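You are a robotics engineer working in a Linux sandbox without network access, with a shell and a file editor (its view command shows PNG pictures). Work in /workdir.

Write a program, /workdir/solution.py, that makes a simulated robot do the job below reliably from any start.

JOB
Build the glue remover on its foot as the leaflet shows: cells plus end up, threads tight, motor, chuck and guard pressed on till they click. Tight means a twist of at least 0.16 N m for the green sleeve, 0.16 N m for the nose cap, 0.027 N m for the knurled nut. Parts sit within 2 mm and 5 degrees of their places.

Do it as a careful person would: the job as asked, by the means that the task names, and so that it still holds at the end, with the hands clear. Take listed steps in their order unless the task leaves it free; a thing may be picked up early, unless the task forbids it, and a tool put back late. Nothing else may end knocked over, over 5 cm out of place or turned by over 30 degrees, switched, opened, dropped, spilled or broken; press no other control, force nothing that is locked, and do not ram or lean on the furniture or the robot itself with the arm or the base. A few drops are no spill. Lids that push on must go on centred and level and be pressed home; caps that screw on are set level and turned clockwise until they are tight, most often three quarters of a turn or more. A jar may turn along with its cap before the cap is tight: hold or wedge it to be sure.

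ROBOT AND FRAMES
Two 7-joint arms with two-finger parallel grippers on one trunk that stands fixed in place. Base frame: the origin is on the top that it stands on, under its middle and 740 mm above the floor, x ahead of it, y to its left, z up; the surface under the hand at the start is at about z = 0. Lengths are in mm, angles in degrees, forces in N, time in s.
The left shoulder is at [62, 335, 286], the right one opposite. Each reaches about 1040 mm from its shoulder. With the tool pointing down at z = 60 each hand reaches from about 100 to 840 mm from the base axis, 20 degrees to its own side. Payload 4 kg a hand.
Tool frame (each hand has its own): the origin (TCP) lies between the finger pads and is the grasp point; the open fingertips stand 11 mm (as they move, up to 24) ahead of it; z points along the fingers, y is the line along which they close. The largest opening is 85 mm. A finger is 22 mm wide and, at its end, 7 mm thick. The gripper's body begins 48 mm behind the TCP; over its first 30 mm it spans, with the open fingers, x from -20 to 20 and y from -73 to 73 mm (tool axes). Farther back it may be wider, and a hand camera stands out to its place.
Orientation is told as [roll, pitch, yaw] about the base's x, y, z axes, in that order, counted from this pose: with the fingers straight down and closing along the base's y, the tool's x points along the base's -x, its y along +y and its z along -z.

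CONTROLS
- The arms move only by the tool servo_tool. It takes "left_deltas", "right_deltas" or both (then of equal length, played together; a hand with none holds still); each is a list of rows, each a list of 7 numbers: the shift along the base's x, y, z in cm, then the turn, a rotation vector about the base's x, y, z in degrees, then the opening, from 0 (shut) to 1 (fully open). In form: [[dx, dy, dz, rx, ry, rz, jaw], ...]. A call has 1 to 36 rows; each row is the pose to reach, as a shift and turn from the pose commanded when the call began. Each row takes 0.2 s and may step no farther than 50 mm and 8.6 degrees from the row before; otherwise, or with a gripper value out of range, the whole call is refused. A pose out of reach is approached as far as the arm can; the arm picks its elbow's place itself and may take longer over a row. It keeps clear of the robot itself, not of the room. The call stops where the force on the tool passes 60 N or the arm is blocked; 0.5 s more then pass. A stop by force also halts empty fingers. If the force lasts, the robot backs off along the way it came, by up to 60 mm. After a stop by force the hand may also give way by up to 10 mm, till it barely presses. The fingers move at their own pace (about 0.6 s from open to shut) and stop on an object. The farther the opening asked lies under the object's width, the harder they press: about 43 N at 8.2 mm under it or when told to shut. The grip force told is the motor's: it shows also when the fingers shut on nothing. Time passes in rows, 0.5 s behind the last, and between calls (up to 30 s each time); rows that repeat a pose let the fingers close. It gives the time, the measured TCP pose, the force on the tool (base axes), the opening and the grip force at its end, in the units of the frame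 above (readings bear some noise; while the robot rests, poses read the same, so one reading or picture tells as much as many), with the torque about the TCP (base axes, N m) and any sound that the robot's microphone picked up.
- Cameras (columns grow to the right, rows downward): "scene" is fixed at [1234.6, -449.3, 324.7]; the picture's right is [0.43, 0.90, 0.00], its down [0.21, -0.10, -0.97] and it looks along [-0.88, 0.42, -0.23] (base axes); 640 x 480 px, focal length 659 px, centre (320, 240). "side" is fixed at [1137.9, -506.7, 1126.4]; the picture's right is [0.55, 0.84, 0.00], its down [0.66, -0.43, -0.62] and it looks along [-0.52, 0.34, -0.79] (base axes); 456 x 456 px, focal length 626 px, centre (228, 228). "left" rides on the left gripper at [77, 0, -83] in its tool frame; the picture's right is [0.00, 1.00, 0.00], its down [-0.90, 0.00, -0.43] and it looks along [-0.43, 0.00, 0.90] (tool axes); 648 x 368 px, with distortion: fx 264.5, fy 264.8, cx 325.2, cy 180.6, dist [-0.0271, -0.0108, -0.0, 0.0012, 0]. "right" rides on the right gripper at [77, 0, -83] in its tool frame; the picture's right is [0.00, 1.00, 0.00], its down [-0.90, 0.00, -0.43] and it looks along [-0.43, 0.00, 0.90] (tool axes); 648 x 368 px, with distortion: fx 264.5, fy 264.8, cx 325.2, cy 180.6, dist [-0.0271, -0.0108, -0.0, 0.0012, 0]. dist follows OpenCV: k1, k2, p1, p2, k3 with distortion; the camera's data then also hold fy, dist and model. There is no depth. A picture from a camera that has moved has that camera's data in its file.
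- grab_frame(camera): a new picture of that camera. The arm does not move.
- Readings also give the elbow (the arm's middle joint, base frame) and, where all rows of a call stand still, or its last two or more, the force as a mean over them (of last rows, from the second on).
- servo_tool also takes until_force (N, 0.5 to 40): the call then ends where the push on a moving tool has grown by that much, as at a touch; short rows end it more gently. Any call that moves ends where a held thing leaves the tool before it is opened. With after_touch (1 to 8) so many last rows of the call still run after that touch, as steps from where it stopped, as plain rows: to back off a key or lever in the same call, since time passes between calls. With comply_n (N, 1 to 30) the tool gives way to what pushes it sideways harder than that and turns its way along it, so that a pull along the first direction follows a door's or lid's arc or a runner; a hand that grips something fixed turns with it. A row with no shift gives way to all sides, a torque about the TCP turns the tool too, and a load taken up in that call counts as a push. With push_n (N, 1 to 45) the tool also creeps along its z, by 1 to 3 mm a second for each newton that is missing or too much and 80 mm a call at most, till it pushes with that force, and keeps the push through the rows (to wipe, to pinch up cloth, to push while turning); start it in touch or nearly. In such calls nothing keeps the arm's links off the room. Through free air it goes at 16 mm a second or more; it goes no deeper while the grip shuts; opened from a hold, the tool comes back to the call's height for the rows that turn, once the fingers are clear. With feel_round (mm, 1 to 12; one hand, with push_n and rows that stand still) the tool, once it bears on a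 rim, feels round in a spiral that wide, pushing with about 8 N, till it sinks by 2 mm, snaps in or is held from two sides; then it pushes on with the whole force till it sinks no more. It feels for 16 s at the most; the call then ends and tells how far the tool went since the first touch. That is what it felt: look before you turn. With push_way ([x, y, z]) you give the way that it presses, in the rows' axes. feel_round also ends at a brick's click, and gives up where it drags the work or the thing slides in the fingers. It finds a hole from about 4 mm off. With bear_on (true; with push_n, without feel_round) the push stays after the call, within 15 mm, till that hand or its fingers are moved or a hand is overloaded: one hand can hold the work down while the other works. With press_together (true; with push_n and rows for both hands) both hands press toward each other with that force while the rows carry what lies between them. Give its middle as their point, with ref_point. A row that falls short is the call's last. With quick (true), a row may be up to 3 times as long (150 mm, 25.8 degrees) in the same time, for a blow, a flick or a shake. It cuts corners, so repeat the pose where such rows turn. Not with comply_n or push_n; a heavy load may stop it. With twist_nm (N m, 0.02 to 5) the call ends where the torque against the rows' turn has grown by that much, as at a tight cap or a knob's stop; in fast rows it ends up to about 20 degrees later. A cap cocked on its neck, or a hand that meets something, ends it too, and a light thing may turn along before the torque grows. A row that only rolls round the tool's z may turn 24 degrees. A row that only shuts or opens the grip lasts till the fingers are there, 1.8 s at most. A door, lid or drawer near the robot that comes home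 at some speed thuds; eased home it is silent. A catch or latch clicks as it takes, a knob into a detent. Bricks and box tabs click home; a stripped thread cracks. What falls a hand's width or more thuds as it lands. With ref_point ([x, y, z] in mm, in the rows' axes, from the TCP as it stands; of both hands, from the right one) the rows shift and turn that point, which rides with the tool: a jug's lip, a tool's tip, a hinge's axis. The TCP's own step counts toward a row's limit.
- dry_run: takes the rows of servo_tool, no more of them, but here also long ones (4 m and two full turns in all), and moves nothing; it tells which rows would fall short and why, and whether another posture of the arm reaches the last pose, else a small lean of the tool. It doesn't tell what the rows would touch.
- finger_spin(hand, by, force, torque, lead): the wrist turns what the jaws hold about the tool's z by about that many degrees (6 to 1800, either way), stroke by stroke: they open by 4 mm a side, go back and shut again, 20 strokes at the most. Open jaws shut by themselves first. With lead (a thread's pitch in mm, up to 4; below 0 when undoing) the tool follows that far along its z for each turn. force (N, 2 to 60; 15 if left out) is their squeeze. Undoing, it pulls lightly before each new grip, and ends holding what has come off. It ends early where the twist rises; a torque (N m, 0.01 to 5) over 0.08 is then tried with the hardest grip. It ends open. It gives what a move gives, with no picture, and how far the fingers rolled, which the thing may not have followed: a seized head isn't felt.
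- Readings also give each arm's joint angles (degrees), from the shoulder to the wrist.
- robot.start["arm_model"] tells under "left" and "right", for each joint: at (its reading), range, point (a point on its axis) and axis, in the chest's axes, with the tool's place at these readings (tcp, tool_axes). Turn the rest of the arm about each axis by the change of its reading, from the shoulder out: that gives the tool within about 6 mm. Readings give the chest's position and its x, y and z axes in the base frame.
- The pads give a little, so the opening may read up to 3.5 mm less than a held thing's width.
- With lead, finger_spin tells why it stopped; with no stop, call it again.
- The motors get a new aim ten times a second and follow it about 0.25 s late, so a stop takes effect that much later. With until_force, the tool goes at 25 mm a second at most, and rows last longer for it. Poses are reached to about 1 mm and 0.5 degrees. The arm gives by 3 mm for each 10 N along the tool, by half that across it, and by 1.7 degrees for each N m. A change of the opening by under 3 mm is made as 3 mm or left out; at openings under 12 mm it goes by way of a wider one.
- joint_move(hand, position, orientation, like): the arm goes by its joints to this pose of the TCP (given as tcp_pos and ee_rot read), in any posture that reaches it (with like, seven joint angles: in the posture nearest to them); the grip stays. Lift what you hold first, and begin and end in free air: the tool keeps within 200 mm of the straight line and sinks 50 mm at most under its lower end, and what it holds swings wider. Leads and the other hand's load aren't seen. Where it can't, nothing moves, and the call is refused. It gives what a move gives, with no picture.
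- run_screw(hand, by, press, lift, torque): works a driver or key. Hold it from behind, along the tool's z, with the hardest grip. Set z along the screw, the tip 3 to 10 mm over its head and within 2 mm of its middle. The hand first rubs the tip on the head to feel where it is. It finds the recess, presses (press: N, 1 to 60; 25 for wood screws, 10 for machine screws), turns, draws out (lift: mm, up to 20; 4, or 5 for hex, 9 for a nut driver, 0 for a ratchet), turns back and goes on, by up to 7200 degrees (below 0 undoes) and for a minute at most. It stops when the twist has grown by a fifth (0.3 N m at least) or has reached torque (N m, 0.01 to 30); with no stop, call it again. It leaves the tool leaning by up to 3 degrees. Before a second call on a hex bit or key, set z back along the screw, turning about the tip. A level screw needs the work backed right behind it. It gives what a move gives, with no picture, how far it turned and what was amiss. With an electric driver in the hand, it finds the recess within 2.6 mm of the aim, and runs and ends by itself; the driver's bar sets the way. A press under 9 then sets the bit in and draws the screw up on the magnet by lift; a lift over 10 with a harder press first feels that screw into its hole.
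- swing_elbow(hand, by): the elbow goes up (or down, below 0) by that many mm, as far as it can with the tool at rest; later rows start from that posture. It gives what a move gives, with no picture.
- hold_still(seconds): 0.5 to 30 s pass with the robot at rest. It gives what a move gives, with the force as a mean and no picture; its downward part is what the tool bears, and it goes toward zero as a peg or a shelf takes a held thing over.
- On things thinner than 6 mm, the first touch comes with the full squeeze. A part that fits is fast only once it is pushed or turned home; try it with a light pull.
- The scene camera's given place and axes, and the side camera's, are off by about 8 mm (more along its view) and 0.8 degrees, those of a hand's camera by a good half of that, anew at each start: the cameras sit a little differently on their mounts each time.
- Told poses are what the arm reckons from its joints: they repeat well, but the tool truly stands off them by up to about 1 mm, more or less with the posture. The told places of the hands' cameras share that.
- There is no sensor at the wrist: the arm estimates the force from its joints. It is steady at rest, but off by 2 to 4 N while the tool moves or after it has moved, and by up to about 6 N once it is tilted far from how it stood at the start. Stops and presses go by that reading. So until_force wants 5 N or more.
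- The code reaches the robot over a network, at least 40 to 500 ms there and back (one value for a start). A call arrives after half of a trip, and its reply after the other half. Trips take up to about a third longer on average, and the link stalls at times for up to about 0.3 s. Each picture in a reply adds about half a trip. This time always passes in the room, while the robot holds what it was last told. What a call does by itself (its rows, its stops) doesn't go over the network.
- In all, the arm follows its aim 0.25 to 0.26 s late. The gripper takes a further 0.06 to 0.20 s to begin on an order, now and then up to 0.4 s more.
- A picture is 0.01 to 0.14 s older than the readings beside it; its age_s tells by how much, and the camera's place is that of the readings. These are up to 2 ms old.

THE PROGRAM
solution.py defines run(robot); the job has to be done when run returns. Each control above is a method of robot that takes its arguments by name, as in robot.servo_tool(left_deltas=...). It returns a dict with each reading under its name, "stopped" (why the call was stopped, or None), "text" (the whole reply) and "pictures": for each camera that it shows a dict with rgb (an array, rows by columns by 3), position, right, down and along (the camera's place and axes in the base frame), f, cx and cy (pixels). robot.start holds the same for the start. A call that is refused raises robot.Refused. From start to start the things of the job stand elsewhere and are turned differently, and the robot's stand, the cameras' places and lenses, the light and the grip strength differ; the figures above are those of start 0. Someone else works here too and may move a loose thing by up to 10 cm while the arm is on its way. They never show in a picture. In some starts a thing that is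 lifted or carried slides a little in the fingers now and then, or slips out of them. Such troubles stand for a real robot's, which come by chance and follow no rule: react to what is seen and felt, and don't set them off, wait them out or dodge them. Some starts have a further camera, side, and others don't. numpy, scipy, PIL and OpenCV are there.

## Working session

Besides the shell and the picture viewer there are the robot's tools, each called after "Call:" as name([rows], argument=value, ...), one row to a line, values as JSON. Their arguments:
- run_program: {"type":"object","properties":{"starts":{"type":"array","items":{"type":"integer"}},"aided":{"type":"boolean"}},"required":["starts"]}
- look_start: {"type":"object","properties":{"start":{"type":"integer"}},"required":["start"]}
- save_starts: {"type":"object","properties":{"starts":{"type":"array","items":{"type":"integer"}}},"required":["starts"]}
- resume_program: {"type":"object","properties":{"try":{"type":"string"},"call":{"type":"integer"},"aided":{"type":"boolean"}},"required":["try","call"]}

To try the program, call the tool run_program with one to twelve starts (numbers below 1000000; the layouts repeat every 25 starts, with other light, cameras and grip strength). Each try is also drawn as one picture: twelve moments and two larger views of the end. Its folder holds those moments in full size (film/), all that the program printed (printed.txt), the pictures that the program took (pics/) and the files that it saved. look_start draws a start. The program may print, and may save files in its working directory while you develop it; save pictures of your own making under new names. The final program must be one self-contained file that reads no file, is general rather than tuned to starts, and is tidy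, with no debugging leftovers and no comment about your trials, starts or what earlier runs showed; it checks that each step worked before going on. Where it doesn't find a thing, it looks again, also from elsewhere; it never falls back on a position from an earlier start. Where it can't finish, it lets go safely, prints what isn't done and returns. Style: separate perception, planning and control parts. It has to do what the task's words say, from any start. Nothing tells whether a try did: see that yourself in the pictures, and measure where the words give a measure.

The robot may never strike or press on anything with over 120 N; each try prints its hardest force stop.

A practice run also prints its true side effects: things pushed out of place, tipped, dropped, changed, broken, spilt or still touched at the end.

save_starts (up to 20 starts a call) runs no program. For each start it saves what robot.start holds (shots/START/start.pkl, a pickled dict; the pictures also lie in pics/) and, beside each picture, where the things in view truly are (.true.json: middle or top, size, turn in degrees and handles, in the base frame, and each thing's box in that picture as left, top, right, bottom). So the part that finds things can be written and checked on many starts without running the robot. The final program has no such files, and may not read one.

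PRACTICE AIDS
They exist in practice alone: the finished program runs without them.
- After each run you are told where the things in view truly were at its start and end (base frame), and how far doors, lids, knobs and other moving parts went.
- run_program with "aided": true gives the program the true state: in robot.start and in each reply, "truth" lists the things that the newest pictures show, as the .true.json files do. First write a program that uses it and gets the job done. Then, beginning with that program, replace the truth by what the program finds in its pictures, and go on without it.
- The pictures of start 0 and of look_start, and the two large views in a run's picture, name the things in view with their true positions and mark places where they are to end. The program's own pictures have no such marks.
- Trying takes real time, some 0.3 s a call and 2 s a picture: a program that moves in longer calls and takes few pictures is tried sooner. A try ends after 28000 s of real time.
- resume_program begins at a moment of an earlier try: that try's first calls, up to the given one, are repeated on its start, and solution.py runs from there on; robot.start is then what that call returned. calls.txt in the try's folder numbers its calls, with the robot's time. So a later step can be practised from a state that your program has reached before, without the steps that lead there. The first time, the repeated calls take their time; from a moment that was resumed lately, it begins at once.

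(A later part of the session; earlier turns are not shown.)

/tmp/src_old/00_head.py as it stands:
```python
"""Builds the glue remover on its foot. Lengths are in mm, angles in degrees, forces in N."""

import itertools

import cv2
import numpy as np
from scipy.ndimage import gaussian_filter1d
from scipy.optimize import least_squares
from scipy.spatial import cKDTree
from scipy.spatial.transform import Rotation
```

View /workdir/v/a.png

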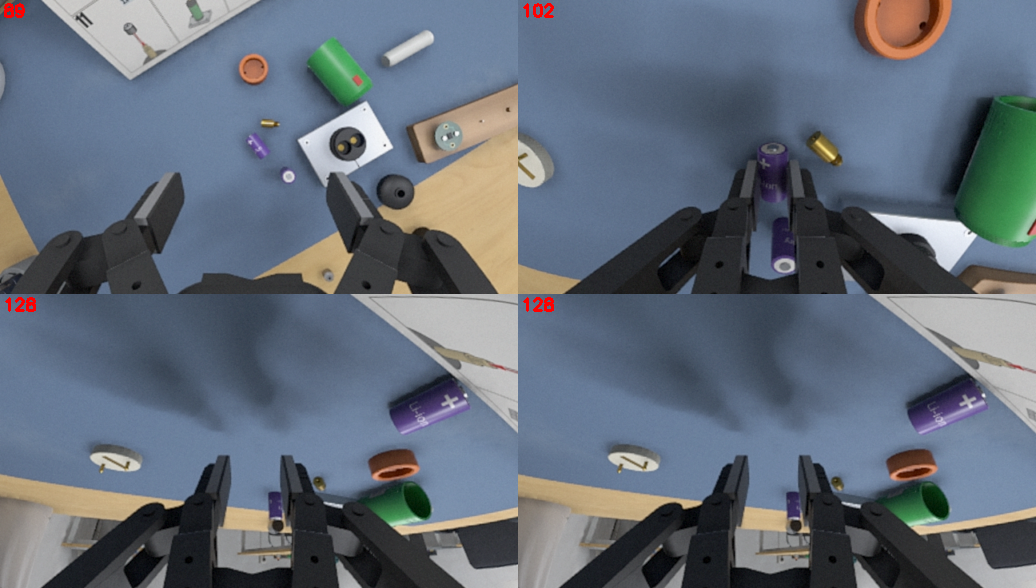

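```bash
cd /workdir; wc -l src/*.py; ls; ls tools exp
```

```text
    11 src/00_head.py
    99 src/10_geometry.py
   181 src/20_shapes.py
   130 src/25_parts.py
   285 src/30_vision.py
   198 src/35_search.py
   200 src/40_scene.py
   214 src/50_kinematics.py
    39 src/60_planning.py
   210 src/62_grasps.py
   125 src/70_control.py
   225 src/80_looking.py
   201 src/85_handling.py
   122 src/90_job.py
  2240 total
exp
pics
runs
shots
solution.py
src
start0
tools
v
exp:
base.py
d1.py
e1.py
e10.py
e11.py
e12.py
e13.py
e14.py
e15.py
e16.py
e2.py
e3.py
e4.py
e5.py
e6.py
e7.py
e8.py
e9.py
kin.py
log.py
trace.py
x.py

tools:
b.sh
build.py
dev.py
dims.py
drops.py
ed.py
feet.json
held.py
lay.py
mont.py
names.py
p1.py
pics.py
rect.py
rl.py
t.sh
```

```bash
cd /workdir; cat src/00_head.py src/10_geometry.py src/20_shapes.py src/25_parts.py
```

```text
"""Builds the glue remover on its foot. Lengths are in mm, angles in degrees, forces in N."""

import itertools
from collections import namedtuple

import cv2
import numpy as np
from scipy.ndimage import gaussian_filter1d
from scipy.optimize import least_squares
from scipy.spatial import cKDTree
from scipy.spatial.transform import Rotation
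# ======================================================================================
# Geometry
# ======================================================================================

X, Y, Z = np.eye(3)
TOOL_DOWN = np.diag([-1.0, 1.0, -1.0])


def unit(v):
    v = np.asarray(v, float)
    return v / np.maximum(np.linalg.norm(v, axis=-1, keepdims=True), 1e-12)


def norm(v):
    return np.linalg.norm(v, axis=-1)


def turn(rotvec):
    """Rotation matrix of a rotation vector in degrees."""
    return Rotation.from_rotvec(np.array(rotvec, float), degrees=True).as_matrix()


def rotvec(R):
    return Rotation.from_matrix(R).as_rotvec(degrees=True)


def angles_of(R):
    """Roll, pitch and yaw of a rotation matrix."""
    pitch, yaw = float(np.degrees(np.arctan2(-R[2, 0], np.hypot(R[0, 0], R[1, 0])))), heading(R[:, 0])
    return [heading(((turn(Z * yaw) @ turn(Y * pitch)).T @ R)[1:, 1]), pitch, yaw]


def heading(v):
    return float(np.degrees(np.arctan2(v[1], v[0])))


def wrap(angle, period=360.0):
    return (angle + period / 2) % period - period / 2


def angle_between(a, b):
    return float(np.degrees(np.arccos(np.clip(unit(a) @ unit(b), -1, 1))))


def swing(a, b):
    """The smallest rotation that takes direction a to direction b."""
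    axis = np.cross(a, b)
    if norm(axis) < 1e-9:
        axis = np.cross(a, X if abs(unit(a)[0]) < 0.9 else Y)
    return turn(unit(axis) * angle_between(a, b))


class Pose:
    """A place p and axes R (columns). Poses chain with @, and map points when called."""

    def __init__(self, p=(0, 0, 0), R=None):
        self.p = np.array(p, float)
        self.R = np.eye(3) if R is None else np.array(R, float)

    def __matmul__(self, other):
        return Pose(self(other.p), self.R @ other.R)

    def __call__(self, points):
        return np.asarray(points, float) @ self.R.T + self.p

    def __repr__(self):
        return "(%.1f, %.1f, %.1f)" % tuple(self.p)

    @property
    def axis(self):
        return self.R[:, 2]

    @property
    def yaw(self):
        return heading(self.R[:, 0])

    def inv(self):
        return Pose(-self.p @ self.R, self.R.T)

    def local(self, points):
        return (np.asarray(points, float) - self.p) @ self.R

    def shifted(self, shift):
        return Pose(self.p + shift, self.R)

    def turned(self, R, about=None):
        about = self.p if about is None else about
        return Pose(about + R @ (self.p - about), R @ self.R)

    def toward(self, other, share):
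        return Pose(self.p + share * (other.p - self.p), turn(share * rotvec(other.R @ self.R.T)) @ self.R)

    def gap(self, other):
        """Distance and angle to another pose."""
        return float(norm(other.p - self.p)), float(norm(rotvec(other.R @ self.R.T)))


def upright(p, yaw=0.0):
    return Pose(p, turn(Z * yaw))
# ======================================================================================
# Shapes of the things
# ======================================================================================

class Lathe:
    """A turned solid. Each row (r, z, colour) of the profile begins a face; the rows run
    from the bottom round the outside to the top."""

    GRAIN = 0.1

    def __init__(self, profile, at=(0.0, 0.0)):
        self.rz = np.array([row[:2] for row in profile], float)
        self.colours = [row[2] for row in profile]
        self.at = np.array([*at, 0.0])
        along = np.roll(self.rz, -1, 0) - self.rz
        self.normals = unit(np.stack([along[:, 1], -along[:, 0]], 1))
        self.low = self.rz[:, 1].min() - 1
        width, height = int((self.rz[:, 0].max() + 1) / self.GRAIN), int((np.ptp(self.rz[:, 1]) + 2) / self.GRAIN)
        section = np.zeros((height, width), np.uint8)
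        cv2.fillPoly(section, [np.round((self.rz - [0, self.low]) / self.GRAIN).astype(np.int32)], 1)
        self.section = cv2.erode(section, np.ones((5, 5), np.uint8)).astype(bool)

    def contains(self, points):
        points = points - self.at
        col = (np.hypot(points[..., 0], points[..., 1]) / self.GRAIN + 0.5).astype(int)
        row = ((points[..., 2] - self.low) / self.GRAIN + 0.5).astype(int)
        return self.section[row.clip(0, self.section.shape[0] - 1), col.clip(0, self.section.shape[1] - 1)]

    def _ring(self, r, z, spacing):
        count = int(np.clip(2 * np.pi * r / spacing, 12, 120)) // 2 * 2
        angle = (np.arange(count) + 0.5) * 2 * np.pi / count
        out = np.stack([np.cos(angle), np.sin(angle), 0 * angle], 1)
        return self.at + r * out + z * Z, out, 2 * np.pi * r / count

    def edges(self, eye, spacing):
        """Rims and side lines that face the eye, as (points, tangents, weights)."""
        found = []
        for i, (r, z) in enumerate(self.rz):
            if r > 0:
                points, out, length = self._ring(r, z, spacing)
                sight = unit(eye - points)
                before, after = (((n[0] * out + n[1] * Z) * sight).sum(1) for n in self.normals[[i - 1, i]])
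                fold = np.linalg.det(self.normals[[i - 1, i]])
                inner = 1.0 if self.colours[i - 1] != self.colours[i] else 0.3 * abs(fold)
                weight = np.where((before > 0) & (after > 0), inner, ((before > 0) != (after > 0)) * (fold > 0))
                found.append((points, np.cross(Z, out), weight * length))
            end = self.rz[(i + 1) % len(self.rz)]
            normal, e = self.normals[i], eye - self.at
            if normal[0] > 0.2 and r > 0 and np.hypot(*e[:2]) > 1e-6:
                cosine = (normal[0] * r + normal[1] * (z - e[2])) / (normal[0] * np.hypot(*e[:2]))
                if abs(cosine) < 1:
                    length = norm(end - self.rz[i])
                    count = max(1, round(length / spacing))
                    share = (np.arange(count)[:, None] + 0.5) / count
                    for side in (-1, 1):
                        out = turn(Z * (heading(e) + side * np.degrees(np.arccos(cosine))))[:, 0]
                        a, b = self.at + r * out + z * Z, self.at + end[0] * out + end[1] * Z
                        found.append((a + share * (b - a), np.tile(unit(b - a), (count, 1)),
                                      np.full(count, length / count)))
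        return found

    def faces(self, spacing):
        """Samples of the surface, as (points, normals, areas, colour)."""
        found = []
        for i, start in enumerate(self.rz):
            along = self.rz[(i + 1) % len(self.rz)] - start
            count = max(1, round(norm(along) / spacing))
            for share in (np.arange(count) + 0.5) / count:
                r, z = start + share * along
                if r > 0:
                    points, out, length = self._ring(r, z, spacing)
                    found.append((points, self.normals[i, 0] * out + self.normals[i, 1] * Z,
                                  np.full(len(points), length * norm(along) / count), self.colours[i]))
        return found


class Slab:
    """A box of one colour, with its middle at a pose."""

    def __init__(self, size, pose, colour):
        self.half, self.pose, self.colour = np.array(size, float) / 2, pose, colour

    def contains(self, points):
        return (np.abs(self.pose.local(points)) < self.half - 0.2).all(-1)

    def edges(self, eye, spacing):
        found, e = [], self.pose.local(eye)
        for k, (a, b) in itertools.product(range(3), itertools.product((-1, 1), repeat=2)):
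            i, j = (k + 1) % 3, (k + 2) % 3
            facing = int(a * e[i] > self.half[i]) + int(b * e[j] > self.half[j])
            if facing:
                count = int(np.clip(2 * self.half[k] / spacing, 1, 50))
                points = np.zeros((count, 3))
                points[:, i], points[:, j] = a * self.half[i], b * self.half[j]
                points[:, k] = ((np.arange(count) + 0.5) / count * 2 - 1) * self.half[k]
                found.append((self.pose(points), np.tile(self.pose.R[:, k], (count, 1)),
                              np.full(count, 2 * self.half[k] / count * (1.0 if facing == 1 else 0.6))))
        return found

    def faces(self, spacing):
        found = []
        counts = np.clip(np.round(2 * self.half / spacing), 1, 24).astype(int)
        for k, side in itertools.product(range(3), (-1, 1)):
            ticks = [[side] if i == k else (np.arange(n) + 0.5) / n * 2 - 1 for i, n in enumerate(counts)]
            points = self.pose(np.array(list(itertools.product(*ticks))) * self.half)
            area = 4 * self.half.prod() / self.half[k] / len(points)
            found.append((points, np.tile(side * self.pose.R[:, k], (len(points), 1)),
                          np.full(len(points), area), self.colour))
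        return found


def disc(r, low, high, colour, at=(0.0, 0.0)):
    return Lathe([(0, low, colour), (r, low, colour), (r, high, colour), (0, high, colour)], at)


class Shape:
    """Solids, and circles drawn on their tops: marks are (x, y, z, r, weight)."""

    def __init__(self, solids, marks=(), spacing=2.0):
        self.solids, self.marks, self.spacing = solids, marks, spacing
        faces = [face for solid in solids for face in solid.faces(spacing * 1.3)]
        self.points, self.normals, self.areas = (np.concatenate([f[k] for f in faces]) for k in range(3))
        self.colours = np.concatenate([np.full(len(f[0]), COLOURS.index(f[3])) for f in faces])
        self.low, self.high = self.points.min(0), self.points.max(0)
        self.middle = (self.low + self.high) / 2
        self.reach = float(norm(self.points - self.middle).max())
        self.march = np.linspace(0, 1, int(np.clip(2 * self.reach, 40, 100)))

    def contains(self, points):
        return np.any([solid.contains(points) for solid in self.solids], 0)

    def hides(self, points, eye):
        """Which points this shape hides from the eye."""
        sight = unit(eye - points)
        nearest = ((self.middle - points) * sight).sum(1)
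        passing = np.flatnonzero(norm(points + nearest[:, None] * sight - self.middle) < self.reach)
        first = np.maximum(nearest[passing] - self.reach, 0.7)[:, None]
        steps = first + self.march * np.maximum(nearest[passing, None] + self.reach - first, 0)
        hidden = np.zeros(len(points), bool)
        hidden[passing] = self.contains(points[passing, None] + sight[passing, None] * steps[..., None]).any(1)
        return hidden

    def outline(self, eye):
        """Edges seen from the eye: points, tangents and weights, in the shape's frame."""
        found = [edge for solid in self.solids for edge in solid.edges(eye, self.spacing)]
        for x, y, z, r, weight in self.marks:
            if eye[2] > z:
                count = int(np.clip(6 * r, 12, 40)) // 2 * 2
                angle = np.arange(count) * 2 * np.pi / count
                out = np.stack([np.cos(angle), np.sin(angle), 0 * angle], 1)
                found.append(([x, y, z] + r * out, np.cross(Z, out), np.full(count, weight * 2 * np.pi * r / count)))
        points, tangents, weights = (np.concatenate([f[k] for f in found]) for k in range(3))
        keep = weights > 0.01
        keep[keep] = ~self.hides(points[keep], eye)
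        return points[keep], tangents[keep], weights[keep]

    def skin(self, eye):
        """Surface samples seen from the eye: points, colours and weights."""
        facing = (self.normals * unit(eye - self.points)).sum(1)
        keep = facing > 0.35
        keep[keep] = ~self.hides(self.points[keep], eye)
        return self.points[keep], self.colours[keep], (self.areas * facing)[keep]


class Group:
    """Shapes at fixed poses, to be fitted as one."""

    def __init__(self, members):
        self.members, self.middle = members, members[-1][1](members[-1][0].middle)

    def outline(self, eye):
        found = []
        for member in self.members:
            shape, pose = member
            points, tangents, weights = shape.outline(pose.local(eye))
            points = pose(points)
            for other in self.members:
                if other is not member:
                    weights = weights * ~other[0].hides(other[1].local(points), other[1].local(eye))
            found.append((points[weights > 0], tangents[weights > 0] @ pose.R.T, weights[weights > 0]))
        return (np.concatenate([f[k] for f in found]) for k in range(3))
# ======================================================================================
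# The things of the job: colours, sizes and how they fit together
# ======================================================================================

# Each colour is a mix of rows: mean and spread of its tint (see tints_of) from the mat's, and share.
TINTS = {
    "mat": [(0, 0, -.05, .025, .025, .22, .9), (0, -.01, -.65, .035, .035, .3, .1)],
    "table": [(.38, -.61, .23, .025, .04, .22, .9), (.39, -.62, -.4, .035, .05, .3, .1)],
    "block": [(.42, -.51, .1, .04, .06, .22, .85), (.43, -.5, -.7, .04, .07, .3, .15)],
    "white": [(.2, -.24, .5, .035, .06, .25, .85), (.17, -.21, -.2, .04, .06, .3, .15)],
    "metal": [(.17, -.18, .25, .04, .04, .42, .75), (.08, -.08, -.4, .05, .05, .3, .15), (.3, -.36, -.2, .07, .12, .35, .1)],
    "black": [(.18, -.19, -1.0, .04, .05, .4, .68), (.06, -.04, -1.6, .07, .07, .45, .22), (.34, -.47, -1.4, .07, .16, .5, .1)],
    "purple": [(.36, .31, -.58, .13, .12, .33, .41), (.42, .54, -.83, .07, .07, .26, .4), (.25, .03, .03, .08, .1, .28, .19)],
    "pine": [(.02, -.33, -.11, .09, .1, .42, .3), (-.34, -.46, -.66, .13, .06, .24, .4), (-.13, -.37, -.4, .09, .05, .23, .3)],
    "green": [(-.76, -.92, -.5, .09, .07, .27, .6), (-.53, -.76, -.46, .17, .13, .45, .3), (-1.1, -1.1, -1.5, .17, .14, .42, .1)],
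    "orange": [(.83, -.82, -.42, .05, .1, .35, .46), (.9, -1.03, -.7, .05, .13, .3, .28), (.71, -.55, -.22, .06, .1, .36, .26)],
    "brass": [(.4, -1.01, -.37, .05, .11, .33, .48), (.32, -.72, -.26, .06, .15, .56, .4), (.49, -1.3, -.9, .06, .21, .33, .12)]}
GROUND = ("mat", "table", "block")
COLOURS = ["any", *TINTS]

MAT_TOP, PLATE_TOP, BLOCK_TOP = 0.3, 13.3, 16.0
SCREWS = np.array([[x, y, PLATE_TOP + 0.4] for x in (-45.25, 45.25) for y in (-28.15, 28.15)])
POCKET_OFFSET, PIN_OFFSET = 9.7, 13.0

FOOT = Shape(
    [Slab((110, 76, PLATE_TOP), Pose(Z * PLATE_TOP / 2), "metal"),
     Lathe([(0, 13.3, "any"), (23, 13.3, "black"), (23, 21, "black"), (20.2, 21, "black"),
            (20.2, 29.2, "black"), (0, 29.2, "black")])],
    [(*screw, 1.55, 3.0) for screw in SCREWS] + [(side * POCKET_OFFSET, 0, 29.3, 9.3, 0.5) for side in (-1, 1)], 3.0)
CELL = Shape(
    [Lathe([(0, 0, "metal"), (8.85, 0, "purple"), (8.85, 33.9, "purple"), (7.0, 33.9, "white"), (3.45, 33.9, "metal"),
            (3.45, 35, "metal"), (0, 35, "metal")])], spacing=1.6)
BRIDGE = Shape(
    [disc(19.7, 0, 8, "white")] + [disc(1.2, 8, 16, "brass", (0, side * PIN_OFFSET)) for side in (-1, 1)]
    + [Slab((28, 5, 0.2), Pose(Z * 8.1), "brass")])
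BOARD = Shape(
    [disc(19.5, 0, 1.6, "pine")],
    [(0, side * PIN_OFFSET, 1.6, r, 1.5) for side in (-1, 1) for r in (1.63, 3.46)]
    + [(side * 9, 0, 4.2, 3.0, 1.0) for side in (-1, 1)])
CUP = Shape(
    [Lathe([(0, 4, "orange"), (16.2, 4, "orange"), (16.2, 0, "orange"), (19.4, 0, "orange"), (19.4, 14.9, "orange"),
            (14.9, 15, "orange"), (14.35, 14.2, "orange"), (14.35, 7.1, "orange"), (0, 7.1, "orange")])],
    [(0, side * PIN_OFFSET, 7.1, 1.6, 2.5) for side in (-1, 1)])
MOTOR = Shape(
    [Lathe([(0, 0, "black"), (13.5, 0, "black"), (13.85, 3.6, "metal"), (13.85, 37.4, "metal"), (5, 38, "metal"),
            (5, 40.8, "metal"), (1.4, 40.8, "metal"), (1.4, 56.7, "metal"), (0, 56.7, "metal")])])
SLEEVE = Shape(
    [Lathe([(21, 0, "green"), (23.05, 0, "green"), (23.05, 72, "green"), (21.8, 72, "green"), (21.7, 78, "green"),
            (20.3, 78, "green")])], spacing=3.0)
CAP = Shape(
    [Lathe([(22, 0, "black"), (24, 0, "black"), (24, 11.6, "black"), (7.4, 16.3, "black"), (7.4, 18.8, "black"),
            (5.35, 18.8, "black"), (5.35, 13, "black"), (22, 8, "black")])])
CHUCK = Shape(
    [Lathe([(1.5, 0, "brass"), (5.75, 0, "brass"), (5.75, 16, "brass"), (3.8, 16, "brass"), (3.8, 22, "brass"),
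            (2.9, 24, "brass"), (1.6, 24, "brass")])], spacing=1.2)
ROD = Shape([disc(1.5, 0, 50, "metal")], spacing=1.5)
NUT = Shape(
    [Lathe([(4.2, 0, "metal"), (7.05, 0, "metal"), (7.05, 8.9, "metal"), (4.5, 11.9, "metal"), (1.6, 11.9, "black"),
            (1.6, 8, "black"), (4.2, 7, "black")])], spacing=1.0)
GUARD = Shape(
    [Lathe([(7.3, 0, "white"), (10.7, 0, "white"), (10.2, 9.8, "white"), (10.2, 67.1, "white"), (8.5, 70.1, "white"),
            (0, 70.1, "white"), (0, 68, "black"), (7.3, 68, "black")])])
BLOCK = Shape([Slab((220, 56, BLOCK_TOP), Pose(Z * BLOCK_TOP / 2), "block")], spacing=5.0)
LEAFLET = Shape([Slab((420, 305, 1), Pose([0, -22, 132.5], turn(X * 60.3)), "white")], spacing=8.0)
LEAFLET_STAND = Shape([Slab((420, 190, 2), Pose([0, 2, 1]), "any")], spacing=12.0)
POST = Shape([disc(56, 0, 280, "any")], spacing=12.0)

# The table top in the frame of the foot, which is bolted to it. Walls stand behind it and to its left.
TABLE_LOW, TABLE_HIGH = np.array([-700.0, -370.0]), np.array([700.0, 480.0])

# Heights of a part's bottom on its way home: it may first touch at entry, has found its way when it
# is under caught, can be let go at lodged, and ends at seat.
Heights = namedtuple("Heights", "entry caught lodged seat")
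# Fingertips this far apart press on the part at this height.
Click = namedtuple("Click", "height opening")
# The thread's pitch, the squeeze and the torque (N m) to turn it with, and the fingertips' height on the part.
Thread = namedtuple("Thread", "pitch squeeze torque tips")


class Part:
    """A part of the kit. The pads may hold it within band, a range of heights, but not within spared;
    in a tight spot also by its neck (heights and radius). It is centred on its host, or else stands offset along the foot's x. A keyed part has to be turned
    like its host, one that rolls may be found lying, and stand is its place on the parts block."""

    def __init__(self, name, shape, colours, band, heights, host=None, offset=0.0, fastening=None, spared=None,
                 neck=None, rolls=False, keyed=False, stand=None):
        self.name, self.shape, self.colours, self.band, self.spared = name, shape, colours, band, spared
        self.heights, self.host, self.offset, self.fastening = Heights(*heights), host, offset, fastening
        self.neck, self.rolls, self.keyed, self.stand = neck, rolls, keyed, stand
        self.radius, self.height = float(shape.solids[0].rz[:, 0].max()), float(shape.solids[0].rz[:, 1].max())
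        self.centre = float(np.average(shape.points[:, 2], weights=shape.areas))

    def resting(self, way, p=(0, 0, 0), yaw=0.0):
        """The pose with the part's middle over p, on a top at p's height; way is up, down or side."""
        R = turn(Z * yaw) @ turn(Y * {"up": 0, "side": 90, "down": 180}[way])
        lift = {"up": 0.0, "side": self.radius, "down": self.shape.high[2]}[way]
        return Pose(np.array(p, float) + Z * lift - (R @ self.shape.middle) * [1, 1, 0], R)

    def reversed(self, pose):
        """The part end for end, at the same place."""
        if way_of(pose) == "side":
            return pose.turned(turn(Z * 180), pose(Z * self.centre))
        return pose.turned(turn(pose.R[:, 1] * 180), pose(Z * self.shape.high[2] / 2))


def way_of(pose):
    return "up" if pose.axis[2] > 0.7 else "down" if pose.axis[2] < -0.7 else "side"


# The parts in the order of the leaflet's steps.
PARTS = [
    Part("first cell", CELL, ("purple",), (13, 33), (30, 22, 18, 18), offset=-POCKET_OFFSET, rolls=True),
    Part("second cell", CELL, ("purple",), (13, 33), (42, 22, 18, 18), offset=POCKET_OFFSET, rolls=True),
    Part("contact bridge", BRIDGE, ("white",), (1, 8), (53, 50.5, 49, 49), keyed=True),
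    Part("round board", BOARD, ("pine", "metal"), (-2, 1.6), (65, 61.5, 60.5, 57), "contact bridge", keyed=True,
         stand=(-75, 0, 25)),
    Part("motor cup", CUP, ("orange",), (2, 15), (63, 59.8, 58.6, 58.6), "contact bridge", keyed=True),
    Part("motor", MOTOR, ("metal", "black"), (10, 37), (74, 70, 67, 66), "motor cup", fastening=Click(37.6, 14.0),
         rolls=True),
    Part("green sleeve", SLEEVE, ("green",), (4, 72), (76, 30, 27, 22), fastening=Thread(1.7, 20, 0.35, 64.0),
         spared=(54, 63), rolls=True),
    Part("nose cap", CAP, ("black",), (2, 11.5), (102, 99.8, 98.5, 94), fastening=Thread(1.5, 20, 0.35, 2.0)),
    Part("brass chuck", CHUCK, ("brass",), (1, 16), (124, 119, 115, 114), "motor", fastening=Click(24.0, 0.0),
         neck=(17, 22, 3.8), rolls=True),
    Part("steel rod", ROD, ("metal",), (17, 50), (139, 133, 124, 124), "brass chuck", rolls=True, stand=(85, 0, 3)),
    Part("knurled nut", NUT, ("metal",), (1, 9), (175, 133.5, 132, 130), "steel rod",
         fastening=Thread(0.7, 10, 0.05, 1.5), rolls=True),
    Part("rod guard", GUARD, ("white",), (11, 67), (175, 112.2, 111, 110), "knurled nut", fastening=Click(70.1, 0.0),
         rolls=True)]
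NAMED = {part.name: part for part in PARTS}
```

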